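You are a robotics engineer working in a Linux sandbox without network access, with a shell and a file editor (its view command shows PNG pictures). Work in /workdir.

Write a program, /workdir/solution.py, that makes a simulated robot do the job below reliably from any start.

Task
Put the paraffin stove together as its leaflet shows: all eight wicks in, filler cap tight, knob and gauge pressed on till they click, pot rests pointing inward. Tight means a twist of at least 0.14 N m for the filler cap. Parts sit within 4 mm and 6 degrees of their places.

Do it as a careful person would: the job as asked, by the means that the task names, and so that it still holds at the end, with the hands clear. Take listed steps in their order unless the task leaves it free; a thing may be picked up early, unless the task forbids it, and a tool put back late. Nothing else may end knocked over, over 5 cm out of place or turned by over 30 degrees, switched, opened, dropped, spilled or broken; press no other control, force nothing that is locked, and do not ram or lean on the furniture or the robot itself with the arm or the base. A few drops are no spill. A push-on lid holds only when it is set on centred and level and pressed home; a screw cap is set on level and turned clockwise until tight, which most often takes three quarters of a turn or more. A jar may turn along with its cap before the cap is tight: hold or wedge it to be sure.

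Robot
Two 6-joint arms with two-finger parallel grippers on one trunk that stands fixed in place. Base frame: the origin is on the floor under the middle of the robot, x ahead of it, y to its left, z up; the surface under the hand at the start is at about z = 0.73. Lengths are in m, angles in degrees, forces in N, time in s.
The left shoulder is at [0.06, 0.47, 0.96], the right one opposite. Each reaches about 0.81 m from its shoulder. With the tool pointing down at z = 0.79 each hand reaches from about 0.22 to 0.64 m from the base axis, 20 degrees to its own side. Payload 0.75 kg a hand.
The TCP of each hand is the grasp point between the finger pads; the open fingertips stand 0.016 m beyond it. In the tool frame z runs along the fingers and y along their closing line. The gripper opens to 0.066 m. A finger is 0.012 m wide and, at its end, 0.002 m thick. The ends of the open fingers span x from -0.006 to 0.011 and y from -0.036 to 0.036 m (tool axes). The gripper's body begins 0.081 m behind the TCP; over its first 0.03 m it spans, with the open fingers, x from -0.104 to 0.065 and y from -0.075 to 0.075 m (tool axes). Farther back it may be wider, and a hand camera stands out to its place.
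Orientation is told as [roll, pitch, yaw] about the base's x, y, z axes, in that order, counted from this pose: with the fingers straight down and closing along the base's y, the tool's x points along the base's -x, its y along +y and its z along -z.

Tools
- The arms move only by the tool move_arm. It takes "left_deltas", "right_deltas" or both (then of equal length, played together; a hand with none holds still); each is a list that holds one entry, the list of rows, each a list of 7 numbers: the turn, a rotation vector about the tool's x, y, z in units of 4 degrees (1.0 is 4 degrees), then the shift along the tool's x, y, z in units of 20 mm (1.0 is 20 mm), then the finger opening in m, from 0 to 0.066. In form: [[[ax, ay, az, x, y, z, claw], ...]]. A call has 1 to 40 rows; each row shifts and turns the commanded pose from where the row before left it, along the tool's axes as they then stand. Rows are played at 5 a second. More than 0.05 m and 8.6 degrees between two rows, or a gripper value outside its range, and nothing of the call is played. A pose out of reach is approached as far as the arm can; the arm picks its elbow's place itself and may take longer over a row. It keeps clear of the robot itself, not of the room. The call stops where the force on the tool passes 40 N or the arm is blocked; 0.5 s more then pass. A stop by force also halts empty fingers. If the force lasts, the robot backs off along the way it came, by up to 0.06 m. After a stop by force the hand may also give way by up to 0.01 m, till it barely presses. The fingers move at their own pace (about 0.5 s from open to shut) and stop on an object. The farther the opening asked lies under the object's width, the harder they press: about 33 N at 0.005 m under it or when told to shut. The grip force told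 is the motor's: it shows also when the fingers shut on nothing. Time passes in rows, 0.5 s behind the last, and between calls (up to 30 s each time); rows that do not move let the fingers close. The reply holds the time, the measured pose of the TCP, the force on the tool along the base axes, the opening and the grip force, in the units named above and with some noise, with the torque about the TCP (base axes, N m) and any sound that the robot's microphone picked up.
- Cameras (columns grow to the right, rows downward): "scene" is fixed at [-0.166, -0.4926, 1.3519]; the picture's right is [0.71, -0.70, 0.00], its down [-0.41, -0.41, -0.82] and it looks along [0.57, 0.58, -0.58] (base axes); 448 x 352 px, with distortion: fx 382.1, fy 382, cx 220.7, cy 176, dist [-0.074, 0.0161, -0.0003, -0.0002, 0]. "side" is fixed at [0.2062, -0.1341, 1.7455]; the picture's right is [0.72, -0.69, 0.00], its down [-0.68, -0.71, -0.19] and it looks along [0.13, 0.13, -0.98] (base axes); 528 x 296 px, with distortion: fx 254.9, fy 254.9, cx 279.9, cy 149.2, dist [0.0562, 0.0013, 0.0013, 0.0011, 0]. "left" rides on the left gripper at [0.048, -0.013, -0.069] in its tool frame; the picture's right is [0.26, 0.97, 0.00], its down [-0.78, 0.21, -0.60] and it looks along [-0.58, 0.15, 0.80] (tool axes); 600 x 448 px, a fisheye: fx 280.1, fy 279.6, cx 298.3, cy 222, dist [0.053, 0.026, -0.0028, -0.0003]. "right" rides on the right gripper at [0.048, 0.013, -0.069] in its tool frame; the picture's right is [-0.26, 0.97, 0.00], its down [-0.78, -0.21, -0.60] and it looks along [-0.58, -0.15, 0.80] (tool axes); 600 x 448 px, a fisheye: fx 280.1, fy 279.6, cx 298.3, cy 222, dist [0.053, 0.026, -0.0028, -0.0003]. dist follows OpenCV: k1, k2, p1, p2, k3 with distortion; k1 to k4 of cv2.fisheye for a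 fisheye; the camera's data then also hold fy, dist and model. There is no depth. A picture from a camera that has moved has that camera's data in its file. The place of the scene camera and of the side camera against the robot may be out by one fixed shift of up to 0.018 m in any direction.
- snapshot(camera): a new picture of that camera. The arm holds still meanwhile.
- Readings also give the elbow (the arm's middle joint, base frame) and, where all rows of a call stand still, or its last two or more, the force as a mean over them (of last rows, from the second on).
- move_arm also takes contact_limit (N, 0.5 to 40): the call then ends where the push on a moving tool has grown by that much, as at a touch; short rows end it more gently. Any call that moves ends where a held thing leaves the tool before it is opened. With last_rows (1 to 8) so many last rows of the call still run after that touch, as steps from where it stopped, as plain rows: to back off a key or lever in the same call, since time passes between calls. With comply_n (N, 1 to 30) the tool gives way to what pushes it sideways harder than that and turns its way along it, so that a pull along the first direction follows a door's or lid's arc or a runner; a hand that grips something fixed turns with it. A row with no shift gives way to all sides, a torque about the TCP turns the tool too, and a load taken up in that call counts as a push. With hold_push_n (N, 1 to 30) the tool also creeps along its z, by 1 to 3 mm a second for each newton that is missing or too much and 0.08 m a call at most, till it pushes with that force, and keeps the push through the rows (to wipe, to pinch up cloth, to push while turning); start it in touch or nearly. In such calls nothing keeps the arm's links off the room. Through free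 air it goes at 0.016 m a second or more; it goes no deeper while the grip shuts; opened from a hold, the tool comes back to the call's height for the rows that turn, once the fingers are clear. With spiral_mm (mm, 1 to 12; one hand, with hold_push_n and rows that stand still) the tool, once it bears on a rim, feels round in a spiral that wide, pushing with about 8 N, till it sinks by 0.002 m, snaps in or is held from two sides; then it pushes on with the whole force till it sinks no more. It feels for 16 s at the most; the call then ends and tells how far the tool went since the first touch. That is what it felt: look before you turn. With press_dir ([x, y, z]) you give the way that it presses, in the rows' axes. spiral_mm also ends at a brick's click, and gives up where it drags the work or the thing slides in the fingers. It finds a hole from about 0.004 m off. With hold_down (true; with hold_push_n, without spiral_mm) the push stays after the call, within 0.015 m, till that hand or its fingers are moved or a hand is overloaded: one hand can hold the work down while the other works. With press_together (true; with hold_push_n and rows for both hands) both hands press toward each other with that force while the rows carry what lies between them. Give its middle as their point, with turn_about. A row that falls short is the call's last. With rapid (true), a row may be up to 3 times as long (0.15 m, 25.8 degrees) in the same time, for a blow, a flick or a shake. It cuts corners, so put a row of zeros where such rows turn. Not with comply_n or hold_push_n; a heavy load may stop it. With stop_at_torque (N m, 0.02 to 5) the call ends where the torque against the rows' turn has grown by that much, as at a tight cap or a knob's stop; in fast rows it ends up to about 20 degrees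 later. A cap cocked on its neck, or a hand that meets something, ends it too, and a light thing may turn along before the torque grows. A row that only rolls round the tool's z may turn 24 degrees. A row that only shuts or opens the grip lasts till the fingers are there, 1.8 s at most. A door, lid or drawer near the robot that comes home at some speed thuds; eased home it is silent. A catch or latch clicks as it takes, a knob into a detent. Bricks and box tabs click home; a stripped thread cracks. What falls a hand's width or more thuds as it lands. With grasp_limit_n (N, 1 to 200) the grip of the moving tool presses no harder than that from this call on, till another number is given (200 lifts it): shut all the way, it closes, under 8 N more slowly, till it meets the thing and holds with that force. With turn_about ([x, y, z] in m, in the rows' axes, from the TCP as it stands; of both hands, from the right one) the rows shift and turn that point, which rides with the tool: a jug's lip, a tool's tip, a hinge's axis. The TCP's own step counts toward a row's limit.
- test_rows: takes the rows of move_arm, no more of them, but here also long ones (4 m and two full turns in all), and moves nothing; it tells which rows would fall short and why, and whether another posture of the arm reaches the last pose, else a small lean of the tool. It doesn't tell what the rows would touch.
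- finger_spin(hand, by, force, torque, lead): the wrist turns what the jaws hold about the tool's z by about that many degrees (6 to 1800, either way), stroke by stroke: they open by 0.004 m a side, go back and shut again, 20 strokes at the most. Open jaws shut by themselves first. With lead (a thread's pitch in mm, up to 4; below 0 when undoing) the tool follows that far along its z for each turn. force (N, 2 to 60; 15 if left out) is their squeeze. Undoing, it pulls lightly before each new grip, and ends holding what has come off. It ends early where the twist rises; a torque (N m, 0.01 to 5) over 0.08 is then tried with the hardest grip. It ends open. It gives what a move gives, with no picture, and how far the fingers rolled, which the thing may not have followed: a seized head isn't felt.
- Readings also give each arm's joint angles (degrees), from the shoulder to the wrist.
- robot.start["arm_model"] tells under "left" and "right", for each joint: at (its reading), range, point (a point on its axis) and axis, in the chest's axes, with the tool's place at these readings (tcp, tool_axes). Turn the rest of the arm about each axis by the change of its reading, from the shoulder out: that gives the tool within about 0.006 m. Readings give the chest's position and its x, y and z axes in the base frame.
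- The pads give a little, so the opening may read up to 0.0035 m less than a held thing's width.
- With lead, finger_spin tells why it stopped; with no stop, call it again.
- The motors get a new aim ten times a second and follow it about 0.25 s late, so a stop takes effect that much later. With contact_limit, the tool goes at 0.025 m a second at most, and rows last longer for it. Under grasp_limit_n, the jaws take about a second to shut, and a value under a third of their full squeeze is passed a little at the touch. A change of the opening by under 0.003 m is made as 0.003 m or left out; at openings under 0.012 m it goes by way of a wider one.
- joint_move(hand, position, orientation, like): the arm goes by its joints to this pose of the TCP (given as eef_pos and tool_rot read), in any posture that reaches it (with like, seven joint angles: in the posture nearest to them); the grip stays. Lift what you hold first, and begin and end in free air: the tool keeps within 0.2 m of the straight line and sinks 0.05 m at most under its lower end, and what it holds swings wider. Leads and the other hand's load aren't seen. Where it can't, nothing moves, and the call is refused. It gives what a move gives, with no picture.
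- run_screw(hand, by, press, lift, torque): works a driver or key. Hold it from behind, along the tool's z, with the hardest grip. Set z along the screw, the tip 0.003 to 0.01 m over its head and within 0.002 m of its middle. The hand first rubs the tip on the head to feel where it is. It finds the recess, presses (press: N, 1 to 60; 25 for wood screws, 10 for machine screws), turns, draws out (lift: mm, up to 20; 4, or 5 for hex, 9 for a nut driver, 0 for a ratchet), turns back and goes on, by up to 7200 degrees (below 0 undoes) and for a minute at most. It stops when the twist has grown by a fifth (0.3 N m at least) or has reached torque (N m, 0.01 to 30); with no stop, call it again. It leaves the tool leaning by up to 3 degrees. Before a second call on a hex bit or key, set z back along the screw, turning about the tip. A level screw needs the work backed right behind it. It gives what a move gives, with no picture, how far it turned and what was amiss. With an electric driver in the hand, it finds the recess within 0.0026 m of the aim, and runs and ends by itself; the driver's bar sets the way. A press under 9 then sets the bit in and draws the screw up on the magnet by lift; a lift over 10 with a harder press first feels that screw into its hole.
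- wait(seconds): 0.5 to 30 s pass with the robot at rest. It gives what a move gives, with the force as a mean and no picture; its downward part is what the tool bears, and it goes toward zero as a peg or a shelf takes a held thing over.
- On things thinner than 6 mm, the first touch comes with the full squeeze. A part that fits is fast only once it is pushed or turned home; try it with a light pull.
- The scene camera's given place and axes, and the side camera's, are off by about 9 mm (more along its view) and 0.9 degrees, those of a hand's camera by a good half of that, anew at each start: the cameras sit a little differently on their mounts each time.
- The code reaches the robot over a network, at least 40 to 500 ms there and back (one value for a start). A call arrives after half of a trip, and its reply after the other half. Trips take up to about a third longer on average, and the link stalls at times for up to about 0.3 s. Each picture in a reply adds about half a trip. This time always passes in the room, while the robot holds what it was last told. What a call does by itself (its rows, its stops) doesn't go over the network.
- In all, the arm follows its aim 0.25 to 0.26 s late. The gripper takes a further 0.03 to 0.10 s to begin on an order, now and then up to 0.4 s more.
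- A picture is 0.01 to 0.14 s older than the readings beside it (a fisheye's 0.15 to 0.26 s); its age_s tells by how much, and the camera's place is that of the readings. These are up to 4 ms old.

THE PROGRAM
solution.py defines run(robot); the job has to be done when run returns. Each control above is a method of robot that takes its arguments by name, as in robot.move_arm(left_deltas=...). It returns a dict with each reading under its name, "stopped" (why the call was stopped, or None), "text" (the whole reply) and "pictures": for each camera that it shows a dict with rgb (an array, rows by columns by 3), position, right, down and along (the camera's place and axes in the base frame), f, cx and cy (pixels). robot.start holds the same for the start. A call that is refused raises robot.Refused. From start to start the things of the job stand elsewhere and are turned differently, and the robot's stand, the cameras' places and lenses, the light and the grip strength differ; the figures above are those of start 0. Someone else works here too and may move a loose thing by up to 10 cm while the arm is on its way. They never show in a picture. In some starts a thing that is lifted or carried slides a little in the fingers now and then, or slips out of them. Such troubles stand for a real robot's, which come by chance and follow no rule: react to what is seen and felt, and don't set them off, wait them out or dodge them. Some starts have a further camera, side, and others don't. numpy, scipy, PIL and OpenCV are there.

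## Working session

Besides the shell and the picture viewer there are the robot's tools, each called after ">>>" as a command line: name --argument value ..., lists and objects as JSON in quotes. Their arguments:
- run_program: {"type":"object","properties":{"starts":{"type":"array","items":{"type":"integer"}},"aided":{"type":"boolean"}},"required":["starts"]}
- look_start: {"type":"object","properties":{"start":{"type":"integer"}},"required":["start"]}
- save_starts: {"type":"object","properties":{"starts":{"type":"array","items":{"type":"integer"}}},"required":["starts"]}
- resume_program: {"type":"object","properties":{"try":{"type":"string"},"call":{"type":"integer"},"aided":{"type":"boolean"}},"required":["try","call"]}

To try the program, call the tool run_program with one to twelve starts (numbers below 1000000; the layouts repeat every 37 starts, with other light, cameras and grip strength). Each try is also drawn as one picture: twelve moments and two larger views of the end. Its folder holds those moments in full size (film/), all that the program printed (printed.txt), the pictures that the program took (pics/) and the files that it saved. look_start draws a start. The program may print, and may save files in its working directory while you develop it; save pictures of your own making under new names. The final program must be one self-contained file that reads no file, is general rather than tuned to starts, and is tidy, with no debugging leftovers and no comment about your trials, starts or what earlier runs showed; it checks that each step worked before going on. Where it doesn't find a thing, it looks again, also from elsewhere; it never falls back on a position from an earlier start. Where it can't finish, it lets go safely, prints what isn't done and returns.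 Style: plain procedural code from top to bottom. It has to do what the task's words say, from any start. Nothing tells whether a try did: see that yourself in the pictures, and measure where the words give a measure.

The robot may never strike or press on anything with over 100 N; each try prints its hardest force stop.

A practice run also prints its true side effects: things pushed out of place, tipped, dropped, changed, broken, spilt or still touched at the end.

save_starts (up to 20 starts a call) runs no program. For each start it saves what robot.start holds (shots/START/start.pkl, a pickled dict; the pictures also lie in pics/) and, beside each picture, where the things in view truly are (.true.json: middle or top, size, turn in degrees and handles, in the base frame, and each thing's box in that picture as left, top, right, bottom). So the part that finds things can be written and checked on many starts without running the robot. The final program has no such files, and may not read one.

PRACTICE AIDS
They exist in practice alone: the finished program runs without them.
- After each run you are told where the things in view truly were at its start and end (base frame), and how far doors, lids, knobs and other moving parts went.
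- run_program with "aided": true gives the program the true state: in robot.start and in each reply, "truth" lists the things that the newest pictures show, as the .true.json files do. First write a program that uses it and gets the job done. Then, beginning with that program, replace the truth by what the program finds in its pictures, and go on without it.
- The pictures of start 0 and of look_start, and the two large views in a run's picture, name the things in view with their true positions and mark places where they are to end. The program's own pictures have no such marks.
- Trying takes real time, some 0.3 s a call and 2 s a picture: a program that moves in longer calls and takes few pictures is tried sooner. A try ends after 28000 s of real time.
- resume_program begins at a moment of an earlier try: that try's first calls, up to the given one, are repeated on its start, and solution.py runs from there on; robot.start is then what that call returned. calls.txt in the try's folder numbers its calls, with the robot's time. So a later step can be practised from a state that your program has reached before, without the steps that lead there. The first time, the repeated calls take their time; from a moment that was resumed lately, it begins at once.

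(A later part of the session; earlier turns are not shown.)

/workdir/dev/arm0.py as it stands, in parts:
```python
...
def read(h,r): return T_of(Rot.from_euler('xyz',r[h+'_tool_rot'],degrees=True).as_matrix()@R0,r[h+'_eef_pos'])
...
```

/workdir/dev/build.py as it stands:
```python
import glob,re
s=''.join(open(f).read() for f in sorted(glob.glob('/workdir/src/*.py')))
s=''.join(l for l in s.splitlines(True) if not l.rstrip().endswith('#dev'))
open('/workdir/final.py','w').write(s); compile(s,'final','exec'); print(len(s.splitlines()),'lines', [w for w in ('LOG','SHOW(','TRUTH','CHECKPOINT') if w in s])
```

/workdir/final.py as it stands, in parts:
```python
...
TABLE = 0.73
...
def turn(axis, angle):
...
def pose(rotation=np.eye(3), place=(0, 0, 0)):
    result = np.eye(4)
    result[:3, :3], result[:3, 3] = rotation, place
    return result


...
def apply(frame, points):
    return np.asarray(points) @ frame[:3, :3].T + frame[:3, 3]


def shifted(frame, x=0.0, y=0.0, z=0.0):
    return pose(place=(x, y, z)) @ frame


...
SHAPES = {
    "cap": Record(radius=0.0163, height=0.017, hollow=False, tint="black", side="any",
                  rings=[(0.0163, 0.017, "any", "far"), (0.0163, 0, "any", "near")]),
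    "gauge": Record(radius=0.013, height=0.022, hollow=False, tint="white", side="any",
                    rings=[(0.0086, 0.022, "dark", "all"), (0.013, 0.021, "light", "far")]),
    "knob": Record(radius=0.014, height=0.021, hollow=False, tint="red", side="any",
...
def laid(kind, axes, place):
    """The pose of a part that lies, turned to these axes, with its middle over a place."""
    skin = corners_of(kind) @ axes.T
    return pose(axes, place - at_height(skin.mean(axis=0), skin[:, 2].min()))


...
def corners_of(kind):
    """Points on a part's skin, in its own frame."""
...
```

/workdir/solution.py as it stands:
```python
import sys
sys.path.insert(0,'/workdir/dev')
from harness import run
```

>>> resume_program --try "062_start1022" --call 67 --aided true

```text
start 1022: the program ran to its end; ended at 599 s after 219 calls; force stops 0; side effects: none; picture: runs/063_start1022/film.png
truly, at the start (base frame, m): stove tank middle [0.561, 0.004, 0.78], turned 175.0 degrees; stove wick middle [0.344, -0.091, 0.767], turned 0.0 degrees; stove wick middle [0.38, -0.091, 0.767], turned 0.0 degrees; stove wick middle [0.344, -0.127, 0.767], turned 0.0 degrees; stove wick middle [0.38, -0.127, 0.767], turned 0.0 degrees; stove wick middle [0.344, -0.163, 0.767], turned 0.0 degrees; stove wick middle [0.38, -0.163, 0.767], turned 0.0 degrees; stove wick middle [0.344, -0.199, 0.767], turned 0.0 degrees; stove wick middle [0.38, -0.199, 0.767], turned 0.0 degrees; inner sleeve middle [0.296, 0.288, 0.767], turned 104.0 degrees; outer sleeve middle [0.429, 0.214, 0.764], turned 119.0 degrees; heat shield middle [0.586, 0.206, 0.774], turned -175.0 degrees; flame spreader middle [0.306, 0.171, 0.743], turned -9.0 degrees; pot rest middle [0.456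, -0.222, 0.819], turned -72.0 degrees; pot rest middle [0.496, -0.209, 0.819], turned -72.0 degrees; pot rest middle [0.535, -0.196, 0.819], turned -72.0 degrees
truly, at the end (base frame, m): stove tank middle [0.561, 0.004, 0.78], turned 175.0 degrees; stove wick middle [0.344, -0.091, 0.767], turned 0.0 degrees; stove wick middle [0.38, -0.091, 0.767], turned 0.0 degrees; stove wick middle [0.344, -0.127, 0.767], turned 0.0 degrees; stove wick middle [0.38, -0.127, 0.767], turned 0.0 degrees; stove wick middle [0.344, -0.163, 0.767], turned 0.0 degrees; stove wick middle [0.38, -0.163, 0.767], turned 0.0 degrees; stove wick middle [0.344, -0.199, 0.767], turned 0.0 degrees; stove wick middle [0.38, -0.199, 0.767], turned 0.0 degrees; inner sleeve middle [0.291, 0.313, 0.767], turned 94.0 degrees; outer sleeve middle [0.429, 0.214, 0.764], turned 119.0 degrees; heat shield middle [0.586, 0.206, 0.774], turned -175.0 degrees; flame spreader middle [0.522, 0.295, 0.743], turned 160.0 degrees; pot rest middle [0.456, -0.222, 0.819], turned -72.0 degrees; pot rest middle [0.496, -0.209, 0.819], turned -72.0 degrees; pot rest middle [0.535, -0.196, 0.819], turned -72.0 degrees
Trying again: resumed.
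Trying again: the flame spreader is not where it was.
Not fitted: cap, gauge, knob, inner sleeve, outer sleeve, heat shield, flame spreader, wick, wick, wick, wick, wick, wick, wick, wick, pot rest, pot rest, pot rest, pot rest.
calls 286 clock 598.9 cpu 80
```

>>> resume_program --try "062_start1019" --call 275 --aided true

```text
start 1019: the program ran to its end; ended at 834 s after 135 calls; force stops 0; side effects: none; picture: runs/064_start1019/film.png
truly, at the start (base frame, m): stove tank middle [0.541, 0.054, 0.78], turned 89.0 degrees; stove wick middle [0.37, -0.093, 0.767], turned 5.0 degrees; stove wick middle [0.406, -0.09, 0.767], turned 5.0 degrees; stove wick middle [0.373, -0.129, 0.767], turned 5.0 degrees; stove wick middle [0.409, -0.126, 0.767], turned 5.0 degrees; stove wick middle [0.376, -0.165, 0.767], turned 5.0 degrees; stove wick middle [0.412, -0.162, 0.767], turned 5.0 degrees; stove wick middle [0.379, -0.201, 0.767], turned 5.0 degrees; stove wick middle [0.415, -0.198, 0.767], turned 5.0 degrees; inner sleeve middle [0.293, 0.289, 0.767], turned 168.0 degrees; outer sleeve middle [0.408, 0.242, 0.764], turned -65.0 degrees; heat shield middle [0.547, 0.258, 0.774], turned -2.0 degrees; flame spreader middle [0.284, 0.204, 0.743], turned -76.0 degrees; pot rest middle [0.51, -0.165, 0.819], turned -97.0 degrees; pot rest middle [0.552, -0.17, 0.819], turned -97.0 degrees; pot rest middle [0.593, -0.175, 0.819], turned -97.0 degrees
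truly, at the end (base frame, m): stove tank middle [0.353, 0.067, 0.78], turned 95.0 degrees; stove wick middle [0.37, -0.093, 0.767], turned 5.0 degrees; stove wick middle [0.406, -0.09, 0.767], turned 5.0 degrees; stove wick middle [0.373, -0.129, 0.767], turned 5.0 degrees; stove wick middle [0.409, -0.126, 0.767], turned 5.0 degrees; stove wick middle [0.376, -0.165, 0.767], turned 5.0 degrees; stove wick middle [0.412, -0.162, 0.767], turned 5.0 degrees; stove wick middle [0.379, -0.201, 0.767], turned 5.0 degrees; inner sleeve middle [0.353, 0.067, 0.859], turned 161.0 degrees; outer sleeve middle [0.352, 0.068, 0.856], turned -120.0 degrees; heat shield middle [0.352, 0.067, 0.866], turned -26.0 degrees; flame spreader middle [0.352, 0.067, 0.9], turned -54.0 degrees; pot rest middle [0.51, -0.165, 0.819], turned -97.0 degrees; pot rest middle [0.552, -0.17, 0.819], turned -97.0 degrees; pot rest middle [0.593, -0.175, 0.819], turned -97.0 degrees; pot rest middle [0.635, -0.181, 0.819], turned -97.0 degrees
Trying again: resumed.
Not fitted: cap, gauge, knob, wick, wick, wick, wick, wick, wick, wick, wick, pot rest, pot rest, pot rest, pot rest.
calls 410 clock 833.6 cpu 34
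```

>>> resume_program --try "062_start1026" --call 292 --aided true

```text
start 1026: the program ran to its end; ended at 702 s after 66 calls; force stops 0; side effects: ps spreader on the floor; picture: runs/065_start1026/film.png
truly, at the start (base frame, m): stove tank middle [0.583, 0.04, 0.78], turned 73.0 degrees; stove wick middle [0.364, -0.114, 0.767], turned 3.0 degrees; stove wick middle [0.4, -0.112, 0.767], turned 3.0 degrees; stove wick middle [0.366, -0.15, 0.767], turned 3.0 degrees; stove wick middle [0.402, -0.148, 0.767], turned 3.0 degrees; stove wick middle [0.368, -0.186, 0.767], turned 3.0 degrees; stove wick middle [0.404, -0.184, 0.767], turned 3.0 degrees; stove wick middle [0.37, -0.222, 0.767], turned 3.0 degrees; stove wick middle [0.406, -0.22, 0.767], turned 3.0 degrees; inner sleeve middle [0.406, 0.05, 0.767], turned 178.0 degrees; outer sleeve middle [0.431, 0.237, 0.764], turned -5.0 degrees; heat shield middle [0.62, 0.25, 0.774], turned 0.0 degrees; flame spreader middle [0.314, 0.094, 0.743], turned -83.0 degrees; pot rest middle [0.506, -0.171, 0.819], turned -112.0 degrees; pot rest middle [0.545, -0.187, 0.819], turned -112.0 degrees; pot rest middle [0.583, -0.203, 0.819], turned -112.0 degrees
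truly, at the end (base frame, m): stove tank middle [0.385, 0.053, 0.78], turned 90.0 degrees; stove wick middle [0.364, -0.114, 0.767], turned 3.0 degrees; stove wick middle [0.4, -0.112, 0.767], turned 3.0 degrees; stove wick middle [0.366, -0.15, 0.767], turned 3.0 degrees; stove wick middle [0.402, -0.148, 0.767], turned 3.0 degrees; stove wick middle [0.368, -0.186, 0.767], turned 3.0 degrees; stove wick middle [0.404, -0.184, 0.767], turned 3.0 degrees; stove wick middle [0.37, -0.222, 0.767], turned 3.0 degrees; stove wick middle [0.406, -0.22, 0.767], turned 3.0 degrees; inner sleeve middle [0.385, 0.054, 0.859], turned -165.0 degrees; outer sleeve middle [0.386, 0.053, 0.856], turned -50.0 degrees; heat shield middle [0.385, 0.054, 0.866], turned -60.0 degrees; flame spreader middle [-0.893, -0.552, 0.013], turned -148.0 degrees; pot rest middle [0.506, -0.171, 0.819], turned -112.0 degrees; pot rest middle [0.545, -0.187, 0.819], turned -112.0 degrees; pot rest middle [0.583, -0.203, 0.819], turned -112.0 degrees
Trying again: resumed.
Not fitted: cap, gauge, knob, flame spreader, wick, wick, wick, wick, wick, wick, wick, wick, pot rest, pot rest, pot rest, pot rest.
calls 358 clock 702.0 cpu 19
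```

```bash
cd /workdir; for r in 063_start1022 064_start1019 065_start1026; do echo "== $r"; grep -E "DUMP|DONE|TROUBLE|hop flame|again: flame|again: inner|  width|lifted|!!|route|lowered" runs/$r/log.txt | sed 's/\[np.float64.*//' | cut -c1-170; done; grep "inner sleeve" runs/063_start1022/log.txt | cut -c1-170
```

```text
== 063_start1022
  69 TROUBLE resumed 
 103 again: inner sleeve [0.293 0.314 0.729] [-0.  0.  1.] 
 103 again: flame spreader [0.292 0.201 0.755] [-0.035  0.034 -0.999] 
 105 hop flame spreader left cost 15.6 [0.    0.    0.003] lean 180 from [0.292 0.201] to [0.331 0.22 ] goal [0.374 0.349]
 117    width 0.0428
 118    lifted, width 0.0428
 124    lowered in 1 [ 1.1 -1.   0.3] mouth 0.0 [-3.9  2.8  3.3]
 127    route 2 legs 3 tried cost 0.30
 156 again: flame spreader [0.333 0.218 0.753] [-0.386 -0.338 -0.858] 
 158 hop flame spreader left cost 12.2 [-0.015  0.     0.006] lean 90 from [0.333 0.218] to [0.343 0.39 ] goal [0.343 0.39 ]
 167 TROUBLE the flame spreader is not where it was 
 217 again: inner sleeve [0.292 0.313 0.731] [-0. -0.  1.] 
 217 again: flame spreader [0.333 0.218 0.752] [-0.418 -0.344 -0.841] 
 219 hop flame spreader left cost 14.7 [-0.015  0.     0.006] lean 90 from [0.333 0.218] to [0.515 0.301] goal [0.515 0.301]
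 231    width 0.0110
 232    lifted, width 0.0105
 232    route 3 legs 92 tried cost 0.56
 242    lowered in 3 [ 2.2 -0.7  0.9] mouth 0.0 [-3.1  0.6  7.1]
 245    route 2 legs 3 tried cost 0.30
 275 again: flame spreader [0.523 0.294 0.751] [ 0.01   0.011 -1.   ] 
 277 DONE [0.524 0.295 0.73 ] [-0.01  -0.011  1.   ]
== 064_start1019
 277 TROUBLE resumed 
 281    route 2 legs 113 tried cost 0.79
 312 again: flame spreader [0.637 0.039 0.753] [-0.308  0.407 -0.86 ] 
 314 hop flame spreader left cost 12.9 [-0.015  0.     0.006] lean 90 from [0.637 0.039] to [0.616 0.259] goal [0.616 0.259]
 327    width 0.0108
 328    lifted, width 0.0108
 328    route 2 legs 40 tried cost 0.40
 335    lowered in 2 [ 2.7 -0.8  1. ] mouth 0.0 [-2.6  2.2  2.7]
 367 again: flame spreader [0.625 0.261 0.751] [ 0.034  0.006 -0.999] 
 369 DONE [0.626 0.262 0.73 ] [-0.034 -0.006  0.999]
 371 hop flame spreader left cost 5.6 [0.    0.    0.019] lean 20 from [0.626 0.262] to [0.349 0.067] goal [0.349 0.067]
 384    width 0.0122
 385    lifted, width 0.0122
 385    route 2 legs 21 tried cost 0.44
 398    lowered in 8 [-0.528 -0.231  0.575] mouth 9.3 [ 1.4 -1.8  1.7]
== 065_start1026
 294 TROUBLE resumed 
 349 again: flame spreader None
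 351 DONE [0.306 0.252 0.729] [-0.006 -0.001  1.   ]
 103    part inner sleeve 0.68/296 [-0.  -0.   0.   2.   2.6 -0.6] truth-est [-2.  -0.6  0.6] tilt 0
 103 again: inner sleeve [0.293 0.314 0.729] [-0.  0.  1.] [np.float64(0.68)]
 217    part inner sleeve 0.62/297 [ 0.  -0.  -0.  -0.1  2.1  0.7] truth-est [-1.4 -0.2 -0.7] tilt 0
 217 again: inner sleeve [0.292 0.313 0.731] [-0. -0.  1.] [np.float64(0.62)]
```

View /workdir/runs/063_start1022/film.png

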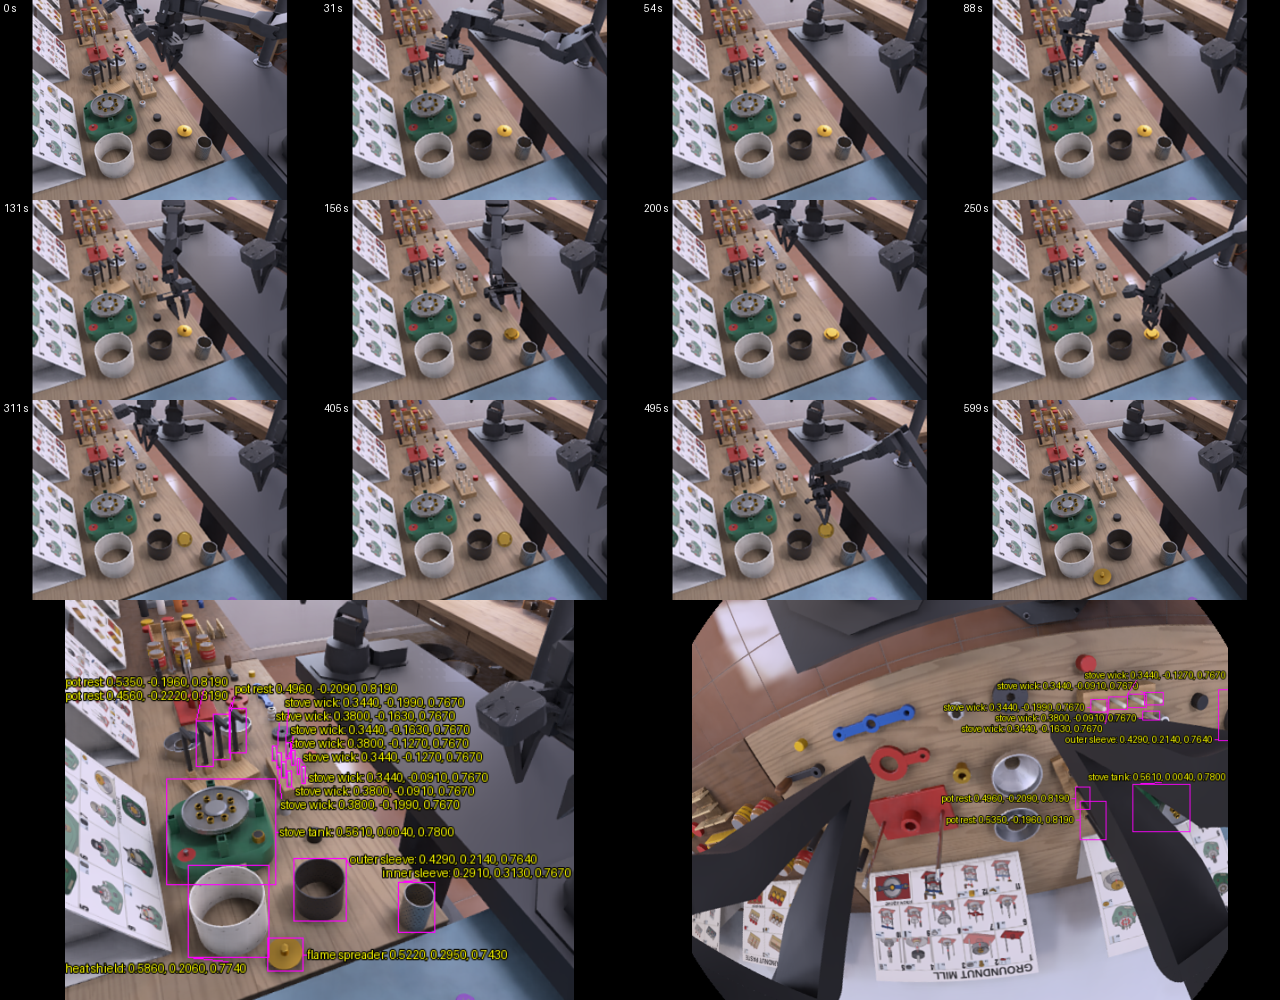

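```bash
cd /workdir; cat > dev/t51.py <<'E'
exec(open('/workdir/dev/env.py').read())
def on_side(kind, place, yaw):
    shape = SHAPES[kind]
    return pose(turn("z", yaw) @ turn("y", 90), place + [0, 0, shape.radius]) @ pose(place=(0, 0, -shape.height / 2))
p=np.array([.4,.2,TABLE])
for kind in ('inner sleeve','outer sleeve','heat shield'):
    print(kind,max(np.abs(on_side(kind,p,y)-laid(kind,turn('z',y)@turn('y',90),p)).max() for y in range(0,180,6))*1000)
for kind in ('pot rest','inner sleeve','wick'):
    worst=0
    for k in range(20):
        A=Rotation.random(random_state=k).as_matrix(); skin=corners_of(kind)
        side=pose(A)@pose(place=-skin.mean(axis=0)); side=shifted(side,z=-apply(side,skin)[:,2].min())
        worst=max(worst,np.abs(pose(turn('z',105*k),p)@side-laid(kind,turn('z',105*k)@A,p)).max())
    print(kind,worst)
E
python3 dev/t51.py; python3 dev/build.py; python3 dev/lint.py; cp final.py solution.py; cp -r src src_066; cp final.py final_066.py; grep -n "#" solution.py | grep -v "# -----" | cut -c1-170
```

```text
inner sleeve 0.4899753497176196
outer sleeve 0.41261259059055533
heat shield 0.3314253302194592
pot rest 5.551115123125783e-17
inner sleeve 2.7755575615628914e-17
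wick 5.551115123125783e-17
2361 lines []
unused def run
unused local tank_outline view
unused local outline_from view
unused local outline_from view
unused attrs []
long lines []
no docstring []
14:# Lengths are in m and angles in degrees. A pose is a 4 x 4 matrix.
24:STIFFNESS = np.array([4.5, 4.5, 7.0, 1.3, 2.6, 0.25])  # N m for each degree
254:# Colours as lightness, log(red / green) and log(green / blue), against the burner plate's grey.
260:# Which way the colour changes on crossing an edge into the thing; "any" takes every change.
263:# A finger's corners in mm: across, out from its pad, and along the tool.
364:# An outline has a row for each point on an edge: place, direction along, direction outward, colour step.
529:# Its frame has the origin on the table under its middle.
668:# A part's frame has the origin under its middle; a pot rest's is under its post, with x along its bar.
669:# Rings are the level circles that show as edges: radius, height, colour step and which side of them shows.
691:DISC = np.array([0, 0, 0.0103])  # the flame spreader's, between its foot and its knob
692:UPTURNED = turn("y", 147)  # how the flame spreader lies on its knob and rim
1056:# A solid is an upright block with rounded corners, or a ring; a hand and its load are sets of spheres.
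1295:# A station is a place where a part can stand: its pose there, how deep it sits in its hole, and how high it must rise.
1617:# Where to try for a hole, in steps of a lattice; a load is less sure across the fingers' closing line than along it.
```

>>> run_program --starts '[212,213,214,215,216,217,218,219,220,221,222,223]'

```text
start 212: the program ran to its end; ended at 2435 s after 1066 calls; force stops 0; side effects: none; picture: runs/066_start212/film.png
truly, at the start (base frame, m): stove tank middle [0.583, 0.04, 0.78], turned 73.0 degrees; stove wick middle [0.364, -0.114, 0.767], turned 3.0 degrees; stove wick middle [0.4, -0.112, 0.767], turned 3.0 degrees; stove wick middle [0.366, -0.15, 0.767], turned 3.0 degrees; stove wick middle [0.402, -0.148, 0.767], turned 3.0 degrees; stove wick middle [0.368, -0.186, 0.767], turned 3.0 degrees; stove wick middle [0.404, -0.184, 0.767], turned 3.0 degrees; stove wick middle [0.37, -0.222, 0.767], turned 3.0 degrees; stove wick middle [0.406, -0.22, 0.767], turned 3.0 degrees; inner sleeve middle [0.406, 0.05, 0.767], turned 178.0 degrees; outer sleeve middle [0.431, 0.237, 0.764], turned -5.0 degrees; heat shield middle [0.62, 0.25, 0.774], turned 0.0 degrees; flame spreader middle [0.314, 0.094, 0.743], turned -83.0 degrees; pot rest middle [0.506, -0.171, 0.819], turned -112.0 degrees; pot rest middle [0.545, -0.187, 0.819], turned -112.0 degrees; pot rest middle [0.583, -0.203, 0.819], turned -112.0 degrees
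truly, at the end (base frame, m): stove tank middle [0.386, 0.052, 0.78], turned 91.0 degrees; stove wick middle [0.399, 0.084, 0.817], turned 78.0 degrees; inner sleeve middle [0.385, 0.053, 0.859], turned -165.0 degrees; outer sleeve middle [0.386, 0.052, 0.856], turned -65.0 degrees; heat shield middle [0.385, 0.053, 0.866], turned -60.0 degrees; flame spreader middle [0.385, 0.052, 0.9], turned -39.0 degrees; pot rest middle [0.385, 0.113, 0.86], turned 91.0 degrees; pot rest middle [0.446, 0.053, 0.86], turned 0.0 degrees; pot rest middle [0.325, 0.051, 0.86], turned -179.0 degrees; pot rest middle [0.387, -0.009, 0.86], turned -90.0 degrees; filler cap middle [0.453, 0.121, 0.796], turned -165.0 degrees; wick knob middle [0.455, -0.015, 0.797], turned 98.0 degrees; fuel gauge middle [0.317, 0.119, 0.797], turned 161.0 degrees; feed worm middle [0.365, -0.425, 0.75], turned -90.0 degrees; grinding burr middle [0.365, -0.335, 0.737], turned -90.0 degrees; mill bridge middle [0.35, -0.575, 0.736], turned -90.0 degrees
The stove is put together.

start 213: the program ran to its end; ended at 2193 s after 1107 calls; force stops 0; side effects: none; picture: runs/066_start213/film.png
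truly, at the start (base frame, m): stove tank middle [0.466, -0.071, 0.78], turned -90.0 degrees; stove wick middle [0.309, -0.25, 0.767], turned 9.0 degrees; stove wick middle [0.344, -0.244, 0.767], turned 9.0 degrees; stove wick middle [0.314, -0.286, 0.767], turned 9.0 degrees; stove wick middle [0.35, -0.28, 0.767], turned 9.0 degrees; stove wick middle [0.32, -0.321, 0.767], turned 9.0 degrees; stove wick middle [0.356, -0.316, 0.767], turned 9.0 degrees; stove wick middle [0.326, -0.357, 0.767], turned 9.0 degrees; stove wick middle [0.361, -0.351, 0.767], turned 9.0 degrees; inner sleeve middle [0.297, 0.178, 0.767], turned 163.0 degrees; outer sleeve middle [0.436, 0.125, 0.764], turned -98.0 degrees; heat shield middle [0.596, 0.172, 0.774], turned 49.0 degrees; flame spreader middle [0.299, 0.091, 0.743], turned 1.0 degrees; pot rest middle [0.486, -0.298, 0.819], turned -82.0 degrees; pot rest middle [0.527, -0.293, 0.819], turned -82.0 degrees; pot rest middle [0.569, -0.287, 0.819], turned -82.0 degrees
truly, at the end (base frame, m): stove tank middle [0.353, -0.032, 0.78], turned -102.0 degrees; stove wick middle [0.325, -0.013, 0.817], turned 25.0 degrees; stove wick middle [0.382, -0.051, 0.817], turned 47.0 degrees; inner sleeve middle [0.352, -0.031, 0.859], turned 123.0 degrees; outer sleeve middle [0.353, -0.031, 0.856], turned -156.0 degrees; heat shield middle [0.352, -0.031, 0.866], turned -9.0 degrees; flame spreader middle [0.353, -0.031, 0.9], turned 99.0 degrees; pot rest middle [0.366, 0.028, 0.86], turned 81.0 degrees; pot rest middle [0.412, -0.044, 0.859], turned -12.0 degrees; pot rest middle [0.294, -0.019, 0.859], turned 168.0 degrees; pot rest middle [0.34, -0.091, 0.86], turned -102.0 degrees; filler cap middle [0.273, -0.085, 0.796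], turned -75.0 degrees; wick knob middle [0.3, 0.049, 0.797], turned 92.0 degrees; fuel gauge middle [0.406, -0.112, 0.797], turned -125.0 degrees; cloves pot middle [0.32, 0.389, 0.758], turned -90.0 degrees; pepper pot middle [0.32, 0.451, 0.758], turned -90.0 degrees
Trying again: the right arm was stopped: stopped in row 6 (right hand): the held thing left the tool; the commanded pose is now the measured one.
The stove is put together.

start 214: the program ran to its end; ended at 2486 s after 1156 calls; force stops 0; side effects: none; picture: runs/066_start214/film.png
truly, at the start (base frame, m): stove tank middle [0.543, 0.155, 0.78], turned -97.0 degrees; stove wick middle [0.357, -0.054, 0.767], turned -7.0 degrees; stove wick middle [0.393, -0.058, 0.767], turned -7.0 degrees; stove wick middle [0.353, -0.09, 0.767], turned -7.0 degrees; stove wick middle [0.389, -0.094, 0.767], turned -7.0 degrees; stove wick middle [0.349, -0.126, 0.767], turned -7.0 degrees; stove wick middle [0.385, -0.13, 0.767], turned -7.0 degrees; stove wick middle [0.345, -0.161, 0.767], turned -7.0 degrees; stove wick middle [0.381, -0.165, 0.767], turned -7.0 degrees; inner sleeve middle [0.295, 0.368, 0.767], turned -10.0 degrees; outer sleeve middle [0.439, 0.345, 0.764], turned -18.0 degrees; heat shield middle [0.606, 0.355, 0.774], turned 3.0 degrees; flame spreader middle [0.335, 0.268, 0.743], turned -178.0 degrees; pot rest middle [0.495, -0.103, 0.819], turned -83.0 degrees; pot rest middle [0.536, -0.098, 0.819], turned -83.0 degrees; pot rest middle [0.578, -0.093, 0.819], turned -83.0 degrees
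truly, at the end (base frame, m): stove tank middle [0.348, 0.102, 0.78], turned -73.0 degrees; stove wick middle [0.322, 0.08, 0.817], turned 24.0 degrees; stove wick middle [0.381, 0.098, 0.817], turned 55.0 degrees; inner sleeve middle [0.347, 0.103, 0.859], turned -37.0 degrees; outer sleeve middle [0.348, 0.102, 0.856], turned -34.0 degrees; heat shield middle [0.347, 0.102, 0.866], turned -25.0 degrees; flame spreader middle [0.347, 0.103, 0.9], turned 140.0 degrees; pot rest middle [0.406, 0.119, 0.86], turned 17.0 degrees; pot rest middle [0.331, 0.161, 0.86], turned 107.0 degrees; pot rest middle [0.365, 0.045, 0.859], turned -73.0 degrees; pot rest middle [0.29, 0.085, 0.86], turned -163.0 degrees; filler cap middle [0.302, 0.018, 0.796], turned -82.0 degrees; wick knob middle [0.263, 0.148, 0.797], turned 22.0 degrees; fuel gauge middle [0.433, 0.057, 0.797], turned 24.0 degrees; feed worm middle [0.315, -0.325, 0.75], turned -90.0 degrees; mill bridge middle [0.3, -0.475, 0.736], turned -90.0 degrees
The stove is put together.

start 215: the program ran to its end; ended at 2413 s after 1165 calls; force stops 0; side effects: none; picture: runs/066_start215/film.png
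truly, at the start (base frame, m): stove tank middle [0.578, 0.058, 0.78], turned -78.0 degrees; stove wick middle [0.366, -0.082, 0.767], turned 2.0 degrees; stove wick middle [0.402, -0.081, 0.767], turned 2.0 degrees; stove wick middle [0.367, -0.118, 0.767], turned 2.0 degrees; stove wick middle [0.403, -0.117, 0.767], turned 2.0 degrees; stove wick middle [0.368, -0.154, 0.767], turned 2.0 degrees; stove wick middle [0.404, -0.153, 0.767], turned 2.0 degrees; stove wick middle [0.369, -0.19, 0.767], turned 2.0 degrees; stove wick middle [0.405, -0.189, 0.767], turned 2.0 degrees; inner sleeve middle [0.377, 0.332, 0.767], turned 0.0 degrees; outer sleeve middle [0.47, 0.279, 0.764], turned -83.0 degrees; heat shield middle [0.649, 0.301, 0.774], turned -34.0 degrees; flame spreader middle [0.367, 0.212, 0.743], turned -87.0 degrees; pot rest middle [0.533, -0.138, 0.819], turned -94.0 degrees; pot rest middle [0.575, -0.141, 0.819], turned -94.0 degrees; pot rest middle [0.617, -0.144, 0.819], turned -94.0 degrees
truly, at the end (base frame, m): stove tank middle [0.384, 0.066, 0.78], turned -74.0 degrees; inner sleeve middle [0.385, 0.066, 0.859], turned -28.0 degrees; outer sleeve middle [0.384, 0.066, 0.856], turned -97.0 degrees; heat shield middle [0.384, 0.067, 0.866], turned -17.0 degrees; flame spreader middle [0.385, 0.065, 0.9], turned -99.0 degrees; pot rest middle [0.442, 0.082, 0.859], turned 16.0 degrees; pot rest middle [0.367, 0.124, 0.86], turned 106.0 degrees; pot rest middle [0.4, 0.008, 0.859], turned -74.0 degrees; pot rest middle [0.326, 0.049, 0.86], turned -164.0 degrees; filler cap middle [0.338, -0.018, 0.796], turned 71.0 degrees; wick knob middle [0.3, 0.113, 0.797], turned -80.0 degrees; fuel gauge middle [0.468, 0.02, 0.797], turned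 -81.0 degrees; feed worm middle [0.365, -0.375, 0.75], turned -90.0 degrees; cloves pot middle [0.37, 0.539, 0.758], turned -90.0 degrees; mill bridge middle [0.35, -0.525, 0.736], turned -90.0 degrees; grinding burr middle [0.365, -0.285, 0.737], turned -90.0 degrees
Trying again: the right arm was stopped: stopped in row 8 (right hand): the held thing left the tool; the commanded pose is now the measured one.
The stove is put together.

start 216: the program ran to its end; ended at 1983 s after 1080 calls; force stops 0; side effects: none; picture: runs/066_start216/film.png
truly, at the start (base frame, m): stove tank middle [0.536, 0.097, 0.78], turned -91.0 degrees; stove wick middle [0.416, -0.095, 0.767], turned -7.0 degrees; stove wick middle [0.452, -0.099, 0.767], turned -7.0 degrees; stove wick middle [0.411, -0.131, 0.767], turned -7.0 degrees; stove wick middle [0.447, -0.135, 0.767], turned -7.0 degrees; stove wick middle [0.407, -0.166, 0.767], turned -7.0 degrees; stove wick middle [0.443, -0.171, 0.767], turned -7.0 degrees; stove wick middle [0.402, -0.202, 0.767], turned -7.0 degrees; stove wick middle [0.438, -0.207, 0.767], turned -7.0 degrees; inner sleeve middle [0.322, 0.316, 0.767], turned 49.0 degrees; outer sleeve middle [0.428, 0.294, 0.764], turned -3.0 degrees; heat shield middle [0.589, 0.295, 0.774], turned -70.0 degrees; flame spreader middle [0.322, 0.191, 0.743], turned 98.0 degrees; pot rest middle [0.514, -0.114, 0.819], turned -88.0 degrees; pot rest middle [0.556, -0.112, 0.819], turned -88.0 degrees; pot rest middle [0.598, -0.111, 0.819], turned -88.0 degrees
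truly, at the end (base frame, m): stove tank middle [0.371, 0.054, 0.78], turned -76.0 degrees; stove wick middle [0.344, 0.034, 0.817], turned -6.0 degrees; stove wick middle [0.404, 0.049, 0.817], turned 45.0 degrees; stove wick middle [0.398, 0.073, 0.817], turned -31.0 degrees; inner sleeve middle [0.371, 0.054, 0.859], turned 35.0 degrees; outer sleeve middle [0.372, 0.054, 0.856], turned -49.0 degrees; heat shield middle [0.37, 0.054, 0.866], turned -100.0 degrees; flame spreader middle [0.371, 0.053, 0.9], turned 113.0 degrees; pot rest middle [0.43, 0.068, 0.86], turned 14.0 degrees; pot rest middle [0.358, 0.113, 0.86], turned 107.0 degrees; pot rest middle [0.313, 0.038, 0.86], turned -166.0 degrees; pot rest middle [0.386, -0.005, 0.86], turned -75.0 degrees; filler cap middle [0.322, -0.029, 0.796], turned -100.0 degrees; wick knob middle [0.289, 0.103, 0.797], turned 85.0 degrees; fuel gauge middle [0.454, 0.004, 0.797], turned -40.0 degrees; feed worm middle [0.315, -0.375, 0.75], turned -90.0 degrees
The stove is put together.

start 217: the program ran to its end; ended at 2112 s after 1085 calls; force stops 0; side effects: none; picture: runs/066_start217/film.png
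truly, at the start (base frame, m): stove tank middle [0.565, 0.006, 0.78], turned -6.0 degrees; stove wick middle [0.329, -0.126, 0.767], turned 3.0 degrees; stove wick middle [0.365, -0.124, 0.767], turned 3.0 degrees; stove wick middle [0.331, -0.162, 0.767], turned 3.0 degrees; stove wick middle [0.367, -0.16, 0.767], turned 3.0 degrees; stove wick middle [0.332, -0.198, 0.767], turned 3.0 degrees; stove wick middle [0.368, -0.196, 0.767], turned 3.0 degrees; stove wick middle [0.334, -0.234, 0.767], turned 3.0 degrees; stove wick middle [0.37, -0.232, 0.767], turned 3.0 degrees; inner sleeve middle [0.299, 0.263, 0.767], turned 97.0 degrees; outer sleeve middle [0.402, 0.227, 0.764], turned 80.0 degrees; heat shield middle [0.573, 0.208, 0.774], turned -1.0 degrees; flame spreader middle [0.397, 0.077, 0.743], turned 12.0 degrees; pot rest middle [0.44, -0.178, 0.819], turned -103.0 degrees; pot rest middle [0.481, -0.187, 0.819], turned -103.0 degrees; pot rest middle [0.522, -0.197, 0.819], turned -103.0 degrees
truly, at the end (base frame, m): stove tank middle [0.346, 0.101, 0.78], turned 1.0 degrees; stove wick middle [0.358, 0.133, 0.817], turned -25.0 degrees; inner sleeve middle [0.346, 0.102, 0.859], turned 84.0 degrees; outer sleeve middle [0.345, 0.102, 0.856], turned 68.0 degrees; heat shield middle [0.345, 0.102, 0.866], turned -47.0 degrees; flame spreader middle [0.345, 0.102, 0.9], turned -2.0 degrees; pot rest middle [0.345, 0.161, 0.86], turned 91.0 degrees; pot rest middle [0.286, 0.1, 0.859], turned -179.0 degrees; pot rest middle [0.407, 0.103, 0.86], turned 0.0 degrees; pot rest middle [0.347, 0.041, 0.86], turned -88.0 degrees; filler cap middle [0.415, 0.035, 0.796], turned 139.0 degrees; wick knob middle [0.279, 0.032, 0.797], turned 139.0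 degrees; fuel gauge middle [0.412, 0.171, 0.797], turned -100.0 degrees; cloves pot middle [0.32, 0.489, 0.758], turned -90.0 degrees; feed worm middle [0.315, -0.425, 0.75], turned -90.0 degrees; grinding burr middle [0.315, -0.335, 0.737], turned -90.0 degrees
The stove is put together.

start 218: the program ran to its end; ended at 2406 s after 1175 calls; force stops 0; side effects: none; picture: runs/066_start218/film.png
truly, at the start (base frame, m): stove tank middle [0.618, 0.186, 0.78], turned 96.0 degrees; stove wick middle [0.408, 0.006, 0.767], turned -8.0 degrees; stove wick middle [0.443, 0.001, 0.767], turned -8.0 degrees; stove wick middle [0.403, -0.029, 0.767], turned -8.0 degrees; stove wick middle [0.438, -0.035, 0.767], turned -8.0 degrees; stove wick middle [0.398, -0.065, 0.767], turned -8.0 degrees; stove wick middle [0.433, -0.07, 0.767], turned -8.0 degrees; stove wick middle [0.392, -0.101, 0.767], turned -8.0 degrees; stove wick middle [0.428, -0.106, 0.767], turned -8.0 degrees; inner sleeve middle [0.32, 0.412, 0.767], turned 152.0 degrees; outer sleeve middle [0.439, 0.398, 0.764], turned 39.0 degrees; heat shield middle [0.637, 0.386, 0.774], turned -5.0 degrees; flame spreader middle [0.435, 0.199, 0.743], turned -47.0 degrees; pot rest middle [0.506, -0.064, 0.819], turned -91.0 degrees; pot rest middle [0.548, -0.064, 0.819], turned -91.0 degrees; pot rest middle [0.59, -0.064, 0.819], turned -91.0 degrees
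truly, at the end (base frame, m): stove tank middle [0.393, 0.155, 0.78], turned 107.0 degrees; stove wick middle [0.419, 0.176, 0.817], turned -3.0 degrees; stove wick middle [0.426, 0.151, 0.817], turned 0.0 degrees; stove wick middle [0.396, 0.189, 0.817], turned -11.0 degrees; stove wick middle [0.359, 0.158, 0.817], turned -48.0 degrees; stove wick middle [0.371, 0.181, 0.817], turned -40.0 degrees; inner sleeve middle [0.393, 0.154, 0.859], turned 123.0 degrees; outer sleeve middle [0.392, 0.154, 0.856], turned -4.0 degrees; heat shield middle [0.392, 0.155, 0.866], turned -78.0 degrees; flame spreader middle [0.393, 0.155, 0.9], turned -134.0 degrees; pot rest middle [0.376, 0.213, 0.86], turned 107.0 degrees; pot rest middle [0.451, 0.172, 0.859], turned 17.0 degrees; pot rest middle [0.335, 0.137, 0.86], turned -163.0 degrees; pot rest middle [0.411, 0.097, 0.86], turned -73.0 degrees; filler cap middle [0.439, 0.239, 0.796], turned 53.0 degrees; wick knob middle [0.478, 0.109, 0.797], turned -74.0 degrees
Trying again: the left arm was stopped: stopped in row 11 (left hand): the held thing left the tool; the commanded pose is now the measured one.
The stove is put together.

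start 219: the program ran to its end; ended at 2464 s after 1147 calls; force stops 0; side effects: none; picture: runs/066_start219/film.png
truly, at the start (base frame, m): stove tank middle [0.548, 0.115, 0.78], turned -72.0 degrees; stove wick middle [0.337, -0.019, 0.767], turned 0.0 degrees; stove wick middle [0.373, -0.019, 0.767], turned 0.0 degrees; stove wick middle [0.337, -0.055, 0.767], turned 0.0 degrees; stove wick middle [0.373, -0.055, 0.767], turned 0.0 degrees; stove wick middle [0.337, -0.091, 0.767], turned 0.0 degrees; stove wick middle [0.373, -0.091, 0.767], turned 0.0 degrees; stove wick middle [0.337, -0.127, 0.767], turned 0.0 degrees; stove wick middle [0.373, -0.127, 0.767], turned 0.0 degrees; inner sleeve middle [0.343, 0.27, 0.767], turned 98.0 degrees; outer sleeve middle [0.488, 0.319, 0.764], turned -61.0 degrees; heat shield middle [0.68, 0.423, 0.774], turned 130.0 degrees; flame spreader middle [0.349, 0.151, 0.743], turned -27.0 degrees; pot rest middle [0.478, -0.109, 0.819], turned -96.0 degrees; pot rest middle [0.52, -0.114, 0.819], turned -96.0 degrees; pot rest middle [0.562, -0.118, 0.819], turned -96.0 degrees
truly, at the end (base frame, m): stove tank middle [0.351, 0.132, 0.78], turned -69.0 degrees; inner sleeve middle [0.35, 0.133, 0.859], turned 73.0 degrees; outer sleeve middle [0.35, 0.132, 0.856], turned -57.0 degrees; heat shield middle [0.35, 0.133, 0.866], turned 15.0 degrees; flame spreader middle [0.351, 0.133, 0.9], turned -35.0 degrees; pot rest middle [0.407, 0.154, 0.86], turned 21.0 degrees; pot rest middle [0.329, 0.189, 0.86], turned 110.0 degrees; pot rest middle [0.372, 0.075, 0.86], turned -70.0 degrees; pot rest middle [0.294, 0.111, 0.859], turned -159.0 degrees; filler cap middle [0.311, 0.044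, 0.796], turned -118.0 degrees; wick knob middle [0.263, 0.172, 0.797], turned -141.0 degrees; fuel gauge middle [0.438, 0.093, 0.797], turned -40.0 degrees; feed worm middle [0.315, -0.325, 0.75], turned -90.0 degrees; mill bridge middle [0.3, -0.475, 0.736], turned -90.0 degrees; grinding plate middle [0.385, -0.475, 0.736], turned -90.0 degrees; cloves pot middle [0.32, 0.589, 0.758], turned -90.0 degrees
Trying again: the left arm was stopped: stopped in row 4 (left hand): the held thing left the tool; the commanded pose is now the measured one.
The stove is put together.

start 220: the program ran to its end; ended at 1821 s after 961 calls; force stops 0; side effects: none; picture: runs/066_start220/film.png
truly, at the start (base frame, m): stove tank middle [0.531, -0.021, 0.78], turned -104.0 degrees; stove wick middle [0.274, -0.175, 0.767], turned 15.0 degrees; stove wick middle [0.309, -0.165, 0.767], turned 15.0 degrees; stove wick middle [0.284, -0.209, 0.767], turned 15.0 degrees; stove wick middle [0.319, -0.2, 0.767], turned 15.0 degrees; stove wick middle [0.293, -0.244, 0.767], turned 15.0 degrees; stove wick middle [0.328, -0.234, 0.767], turned 15.0 degrees; stove wick middle [0.303, -0.279, 0.767], turned 15.0 degrees; stove wick middle [0.338, -0.269, 0.767], turned 15.0 degrees; inner sleeve middle [0.355, 0.238, 0.767], turned 156.0 degrees; outer sleeve middle [0.452, 0.177, 0.764], turned 85.0 degrees; heat shield middle [0.611, 0.201, 0.774], turned -32.0 degrees; flame spreader middle [0.29, -0.076, 0.743], turned 163.0 degrees; pot rest middle [0.452, -0.247, 0.819], turned -76.0 degrees; pot rest middle [0.493, -0.237, 0.819], turned -76.0 degrees; pot rest middle [0.534, -0.226, 0.819], turned -76.0 degrees
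truly, at the end (base frame, m): stove tank middle [0.365, 0.033, 0.78], turned -97.0 degrees; inner sleeve middle [0.365, 0.032, 0.859], turned 137.0 degrees; outer sleeve middle [0.365, 0.033, 0.856], turned 47.0 degrees; heat shield middle [0.366, 0.032, 0.866], turned -24.0 degrees; flame spreader middle [0.365, 0.031, 0.9], turned -9.0 degrees; pot rest middle [0.425, 0.024, 0.86], turned -7.0 degrees; pot rest middle [0.373, 0.093, 0.86], turned 83.0 degrees; pot rest middle [0.305, 0.04, 0.859], turned 173.0 degrees; pot rest middle [0.358, -0.027, 0.859], turned -97.0 degrees; filler cap middle [0.289, -0.026, 0.796], turned -63.0 degrees; wick knob middle [0.306, 0.109, 0.797], turned -127.0 degrees; fuel gauge middle [0.424, -0.043, 0.797], turned 141.0 degrees; cloves pot middle [0.32, 0.439, 0.758], turned -90.0 degrees; pepper pot middle [0.32, 0.501, 0.758], turned -90.0 degrees; feed worm middle [0.315, -0.475, 0.75], turned -90.0 degrees; grinding burr middle [0.315, -0.385, 0.737], turned -90.0 degrees
The stove is put together.

start 221: the program ran to its end; ended at 3147 s after 1497 calls; force stops 0; side effects: none; picture: runs/066_start221/film.png
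truly, at the start (base frame, m): stove tank middle [0.517, 0.1, 0.78], turned -77.0 degrees; stove wick middle [0.358, -0.098, 0.767], turned 2.0 degrees; stove wick middle [0.394, -0.097, 0.767], turned 2.0 degrees; stove wick middle [0.359, -0.134, 0.767], turned 2.0 degrees; stove wick middle [0.395, -0.133, 0.767], turned 2.0 degrees; stove wick middle [0.36, -0.17, 0.767], turned 2.0 degrees; stove wick middle [0.396, -0.169, 0.767], turned 2.0 degrees; stove wick middle [0.361, -0.206, 0.767], turned 2.0 degrees; stove wick middle [0.397, -0.205, 0.767], turned 2.0 degrees; inner sleeve middle [0.292, 0.348, 0.767], turned -64.0 degrees; outer sleeve middle [0.42, 0.317, 0.764], turned 7.0 degrees; heat shield middle [0.563, 0.365, 0.774], turned 76.0 degrees; flame spreader middle [0.312, 0.223, 0.743], turned 117.0 degrees; pot rest middle [0.49, -0.137, 0.819], turned -72.0 degrees; pot rest middle [0.53, -0.124, 0.819], turned -72.0 degrees; pot rest middle [0.57, -0.111, 0.819], turned -72.0 degrees
truly, at the end (base frame, m): stove tank middle [0.355, 0.052, 0.78], turned -71.0 degrees; stove wick middle [0.32, 0.054, 0.817], turned 20.0 degrees; stove wick middle [0.332, 0.077, 0.817], turned 53.0 degrees; stove wick middle [0.377, 0.026, 0.817], turned 20.0 degrees; inner sleeve middle [0.354, 0.051, 0.859], turned -104.0 degrees; outer sleeve middle [0.354, 0.052, 0.856], turned -8.0 degrees; heat shield middle [0.353, 0.052, 0.866], turned 20.0 degrees; flame spreader middle [0.354, 0.052, 0.9], turned 106.0 degrees; pot rest middle [0.412, 0.071, 0.86], turned 21.0 degrees; pot rest middle [0.334, 0.108, 0.86], turned 108.0 degrees; pot rest middle [0.297, 0.032, 0.86], turned -161.0 degrees; pot rest middle [0.375, -0.005, 0.86], turned -71.0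 degrees; filler cap middle [0.312, -0.035, 0.796], turned -49.0 degrees; wick knob middle [0.268, 0.094, 0.797], turned -58.0 degrees; fuel gauge middle [0.441, 0.01, 0.797], turned -137.0 degrees; feed worm middle [0.315, -0.375, 0.75], turned -90.0 degrees
Trying again: the left arm was stopped: stopped in row 7 (left hand): the held thing left the tool; the commanded pose is now the measured one.
Trying again: the left arm was stopped: stopped in row 7 (left hand): the held thing left the tool; the commanded pose is now the measured one.
Trying again: the pot rest does not go in.
The stove is put together.

start 222: the program ran to its end; ended at 1984 s after 1047 calls; force stops 0; side effects: none; picture: runs/066_start222/film.png
truly, at the start (base frame, m): stove tank middle [0.543, -0.045, 0.78], turned -81.0 degrees; stove wick middle [0.316, -0.146, 0.767], turned -22.0 degrees; stove wick middle [0.349, -0.16, 0.767], turned -22.0 degrees; stove wick middle [0.302, -0.179, 0.767], turned -22.0 degrees; stove wick middle [0.335, -0.193, 0.767], turned -22.0 degrees; stove wick middle [0.288, -0.212, 0.767], turned -22.0 degrees; stove wick middle [0.322, -0.226, 0.767], turned -22.0 degrees; stove wick middle [0.275, -0.246, 0.767], turned -22.0 degrees; stove wick middle [0.308, -0.259, 0.767], turned -22.0 degrees; inner sleeve middle [0.288, 0.235, 0.767], turned -102.0 degrees; outer sleeve middle [0.408, 0.17, 0.764], turned 109.0 degrees; heat shield middle [0.574, 0.218, 0.774], turned -134.0 degrees; flame spreader middle [0.288, 0.158, 0.743], turned -2.0 degrees; pot rest middle [0.498, -0.266, 0.819], turned -75.0 degrees; pot rest middle [0.539, -0.255, 0.819], turned -75.0 degrees; pot rest middle [0.579, -0.243, 0.819], turned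 -75.0 degrees
truly, at the end (base frame, m): stove tank middle [0.354, -0.001, 0.78], turned -95.0 degrees; stove wick middle [0.322, -0.011, 0.817], turned -18.0 degrees; inner sleeve middle [0.354, 0.0, 0.859], turned -66.0 degrees; outer sleeve middle [0.354, -0.001, 0.856], turned 150.0 degrees; heat shield middle [0.354, 0.0, 0.866], turned -139.0 degrees; flame spreader middle [0.354, 0.0, 0.9], turned 53.0 degrees; pot rest middle [0.414, -0.006, 0.86], turned -5.0 degrees; pot rest middle [0.359, 0.059, 0.859], turned 85.0 degrees; pot rest middle [0.294, 0.004, 0.859], turned 175.0 degrees; pot rest middle [0.349, -0.061, 0.859], turned -95.0 degrees; filler cap middle [0.281, -0.063, 0.796], turned -87.0 degrees; wick knob middle [0.292, 0.072, 0.797], turned -153.0 degrees; fuel gauge middle [0.417, -0.074, 0.797], turned 142.0 degrees; cloves pot middle [0.32, 0.439, 0.758], turned -90.0 degrees; pepper pot middle [0.32, 0.501, 0.758], turned -90.0 degrees; feed worm middle [0.315, -0.475, 0.75], turned -90.0 degrees
Trying again: the tank is not where it was.
The stove is put together.

start 223: the program ran to its end; ended at 2264 s after 1027 calls; force stops 0; side effects: none; picture: runs/066_start223/film.png
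truly, at the start (base frame, m): stove tank middle [0.593, 0.03, 0.78], turned -75.0 degrees; stove wick middle [0.369, -0.152, 0.767], turned 18.0 degrees; stove wick middle [0.403, -0.141, 0.767], turned 18.0 degrees; stove wick middle [0.381, -0.186, 0.767], turned 18.0 degrees; stove wick middle [0.415, -0.175, 0.767], turned 18.0 degrees; stove wick middle [0.392, -0.221, 0.767], turned 18.0 degrees; stove wick middle [0.426, -0.209, 0.767], turned 18.0 degrees; stove wick middle [0.403, -0.255, 0.767], turned 18.0 degrees; stove wick middle [0.437, -0.243, 0.767], turned 18.0 degrees; inner sleeve middle [0.308, 0.228, 0.767], turned 97.0 degrees; outer sleeve middle [0.403, 0.249, 0.764], turned -97.0 degrees; heat shield middle [0.685, 0.244, 0.774], turned 1.0 degrees; flame spreader middle [0.412, 0.073, 0.743], turned -131.0 degrees; pot rest middle [0.51, -0.175, 0.819], turned -85.0 degrees; pot rest middle [0.552, -0.171, 0.819], turned -85.0 degrees; pot rest middle [0.594, -0.167, 0.819], turned -85.0 degrees
truly, at the end (base frame, m): stove tank middle [0.378, 0.027, 0.78], turned -91.0 degrees; stove wick middle [0.347, 0.041, 0.817], turned 25.0 degrees; stove wick middle [0.41, 0.039, 0.817], turned 90.0 degrees; stove wick middle [0.39, -0.004, 0.817], turned 49.0 degrees; stove wick middle [0.392, 0.058, 0.817], turned -5.0 degrees; stove wick middle [0.409, 0.013, 0.817], turned 89.0 degrees; inner sleeve middle [0.379, 0.027, 0.859], turned 106.0 degrees; outer sleeve middle [0.378, 0.028, 0.856], turned -158.0 degrees; heat shield middle [0.377, 0.027, 0.866], turned -3.0 degrees; flame spreader middle [0.379, 0.027, 0.9], turned -150.0 degrees; pot rest middle [0.38, 0.088, 0.86], turned 89.0 degrees; pot rest middle [0.439, 0.025, 0.86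], turned -1.0 degrees; pot rest middle [0.318, 0.029, 0.86], turned 179.0 degrees; pot rest middle [0.377, -0.034, 0.86], turned -91.0 degrees; filler cap middle [0.309, -0.039, 0.796], turned -164.0 degrees; wick knob middle [0.312, 0.097, 0.797], turned -95.0 degrees
The stove is put together.
```

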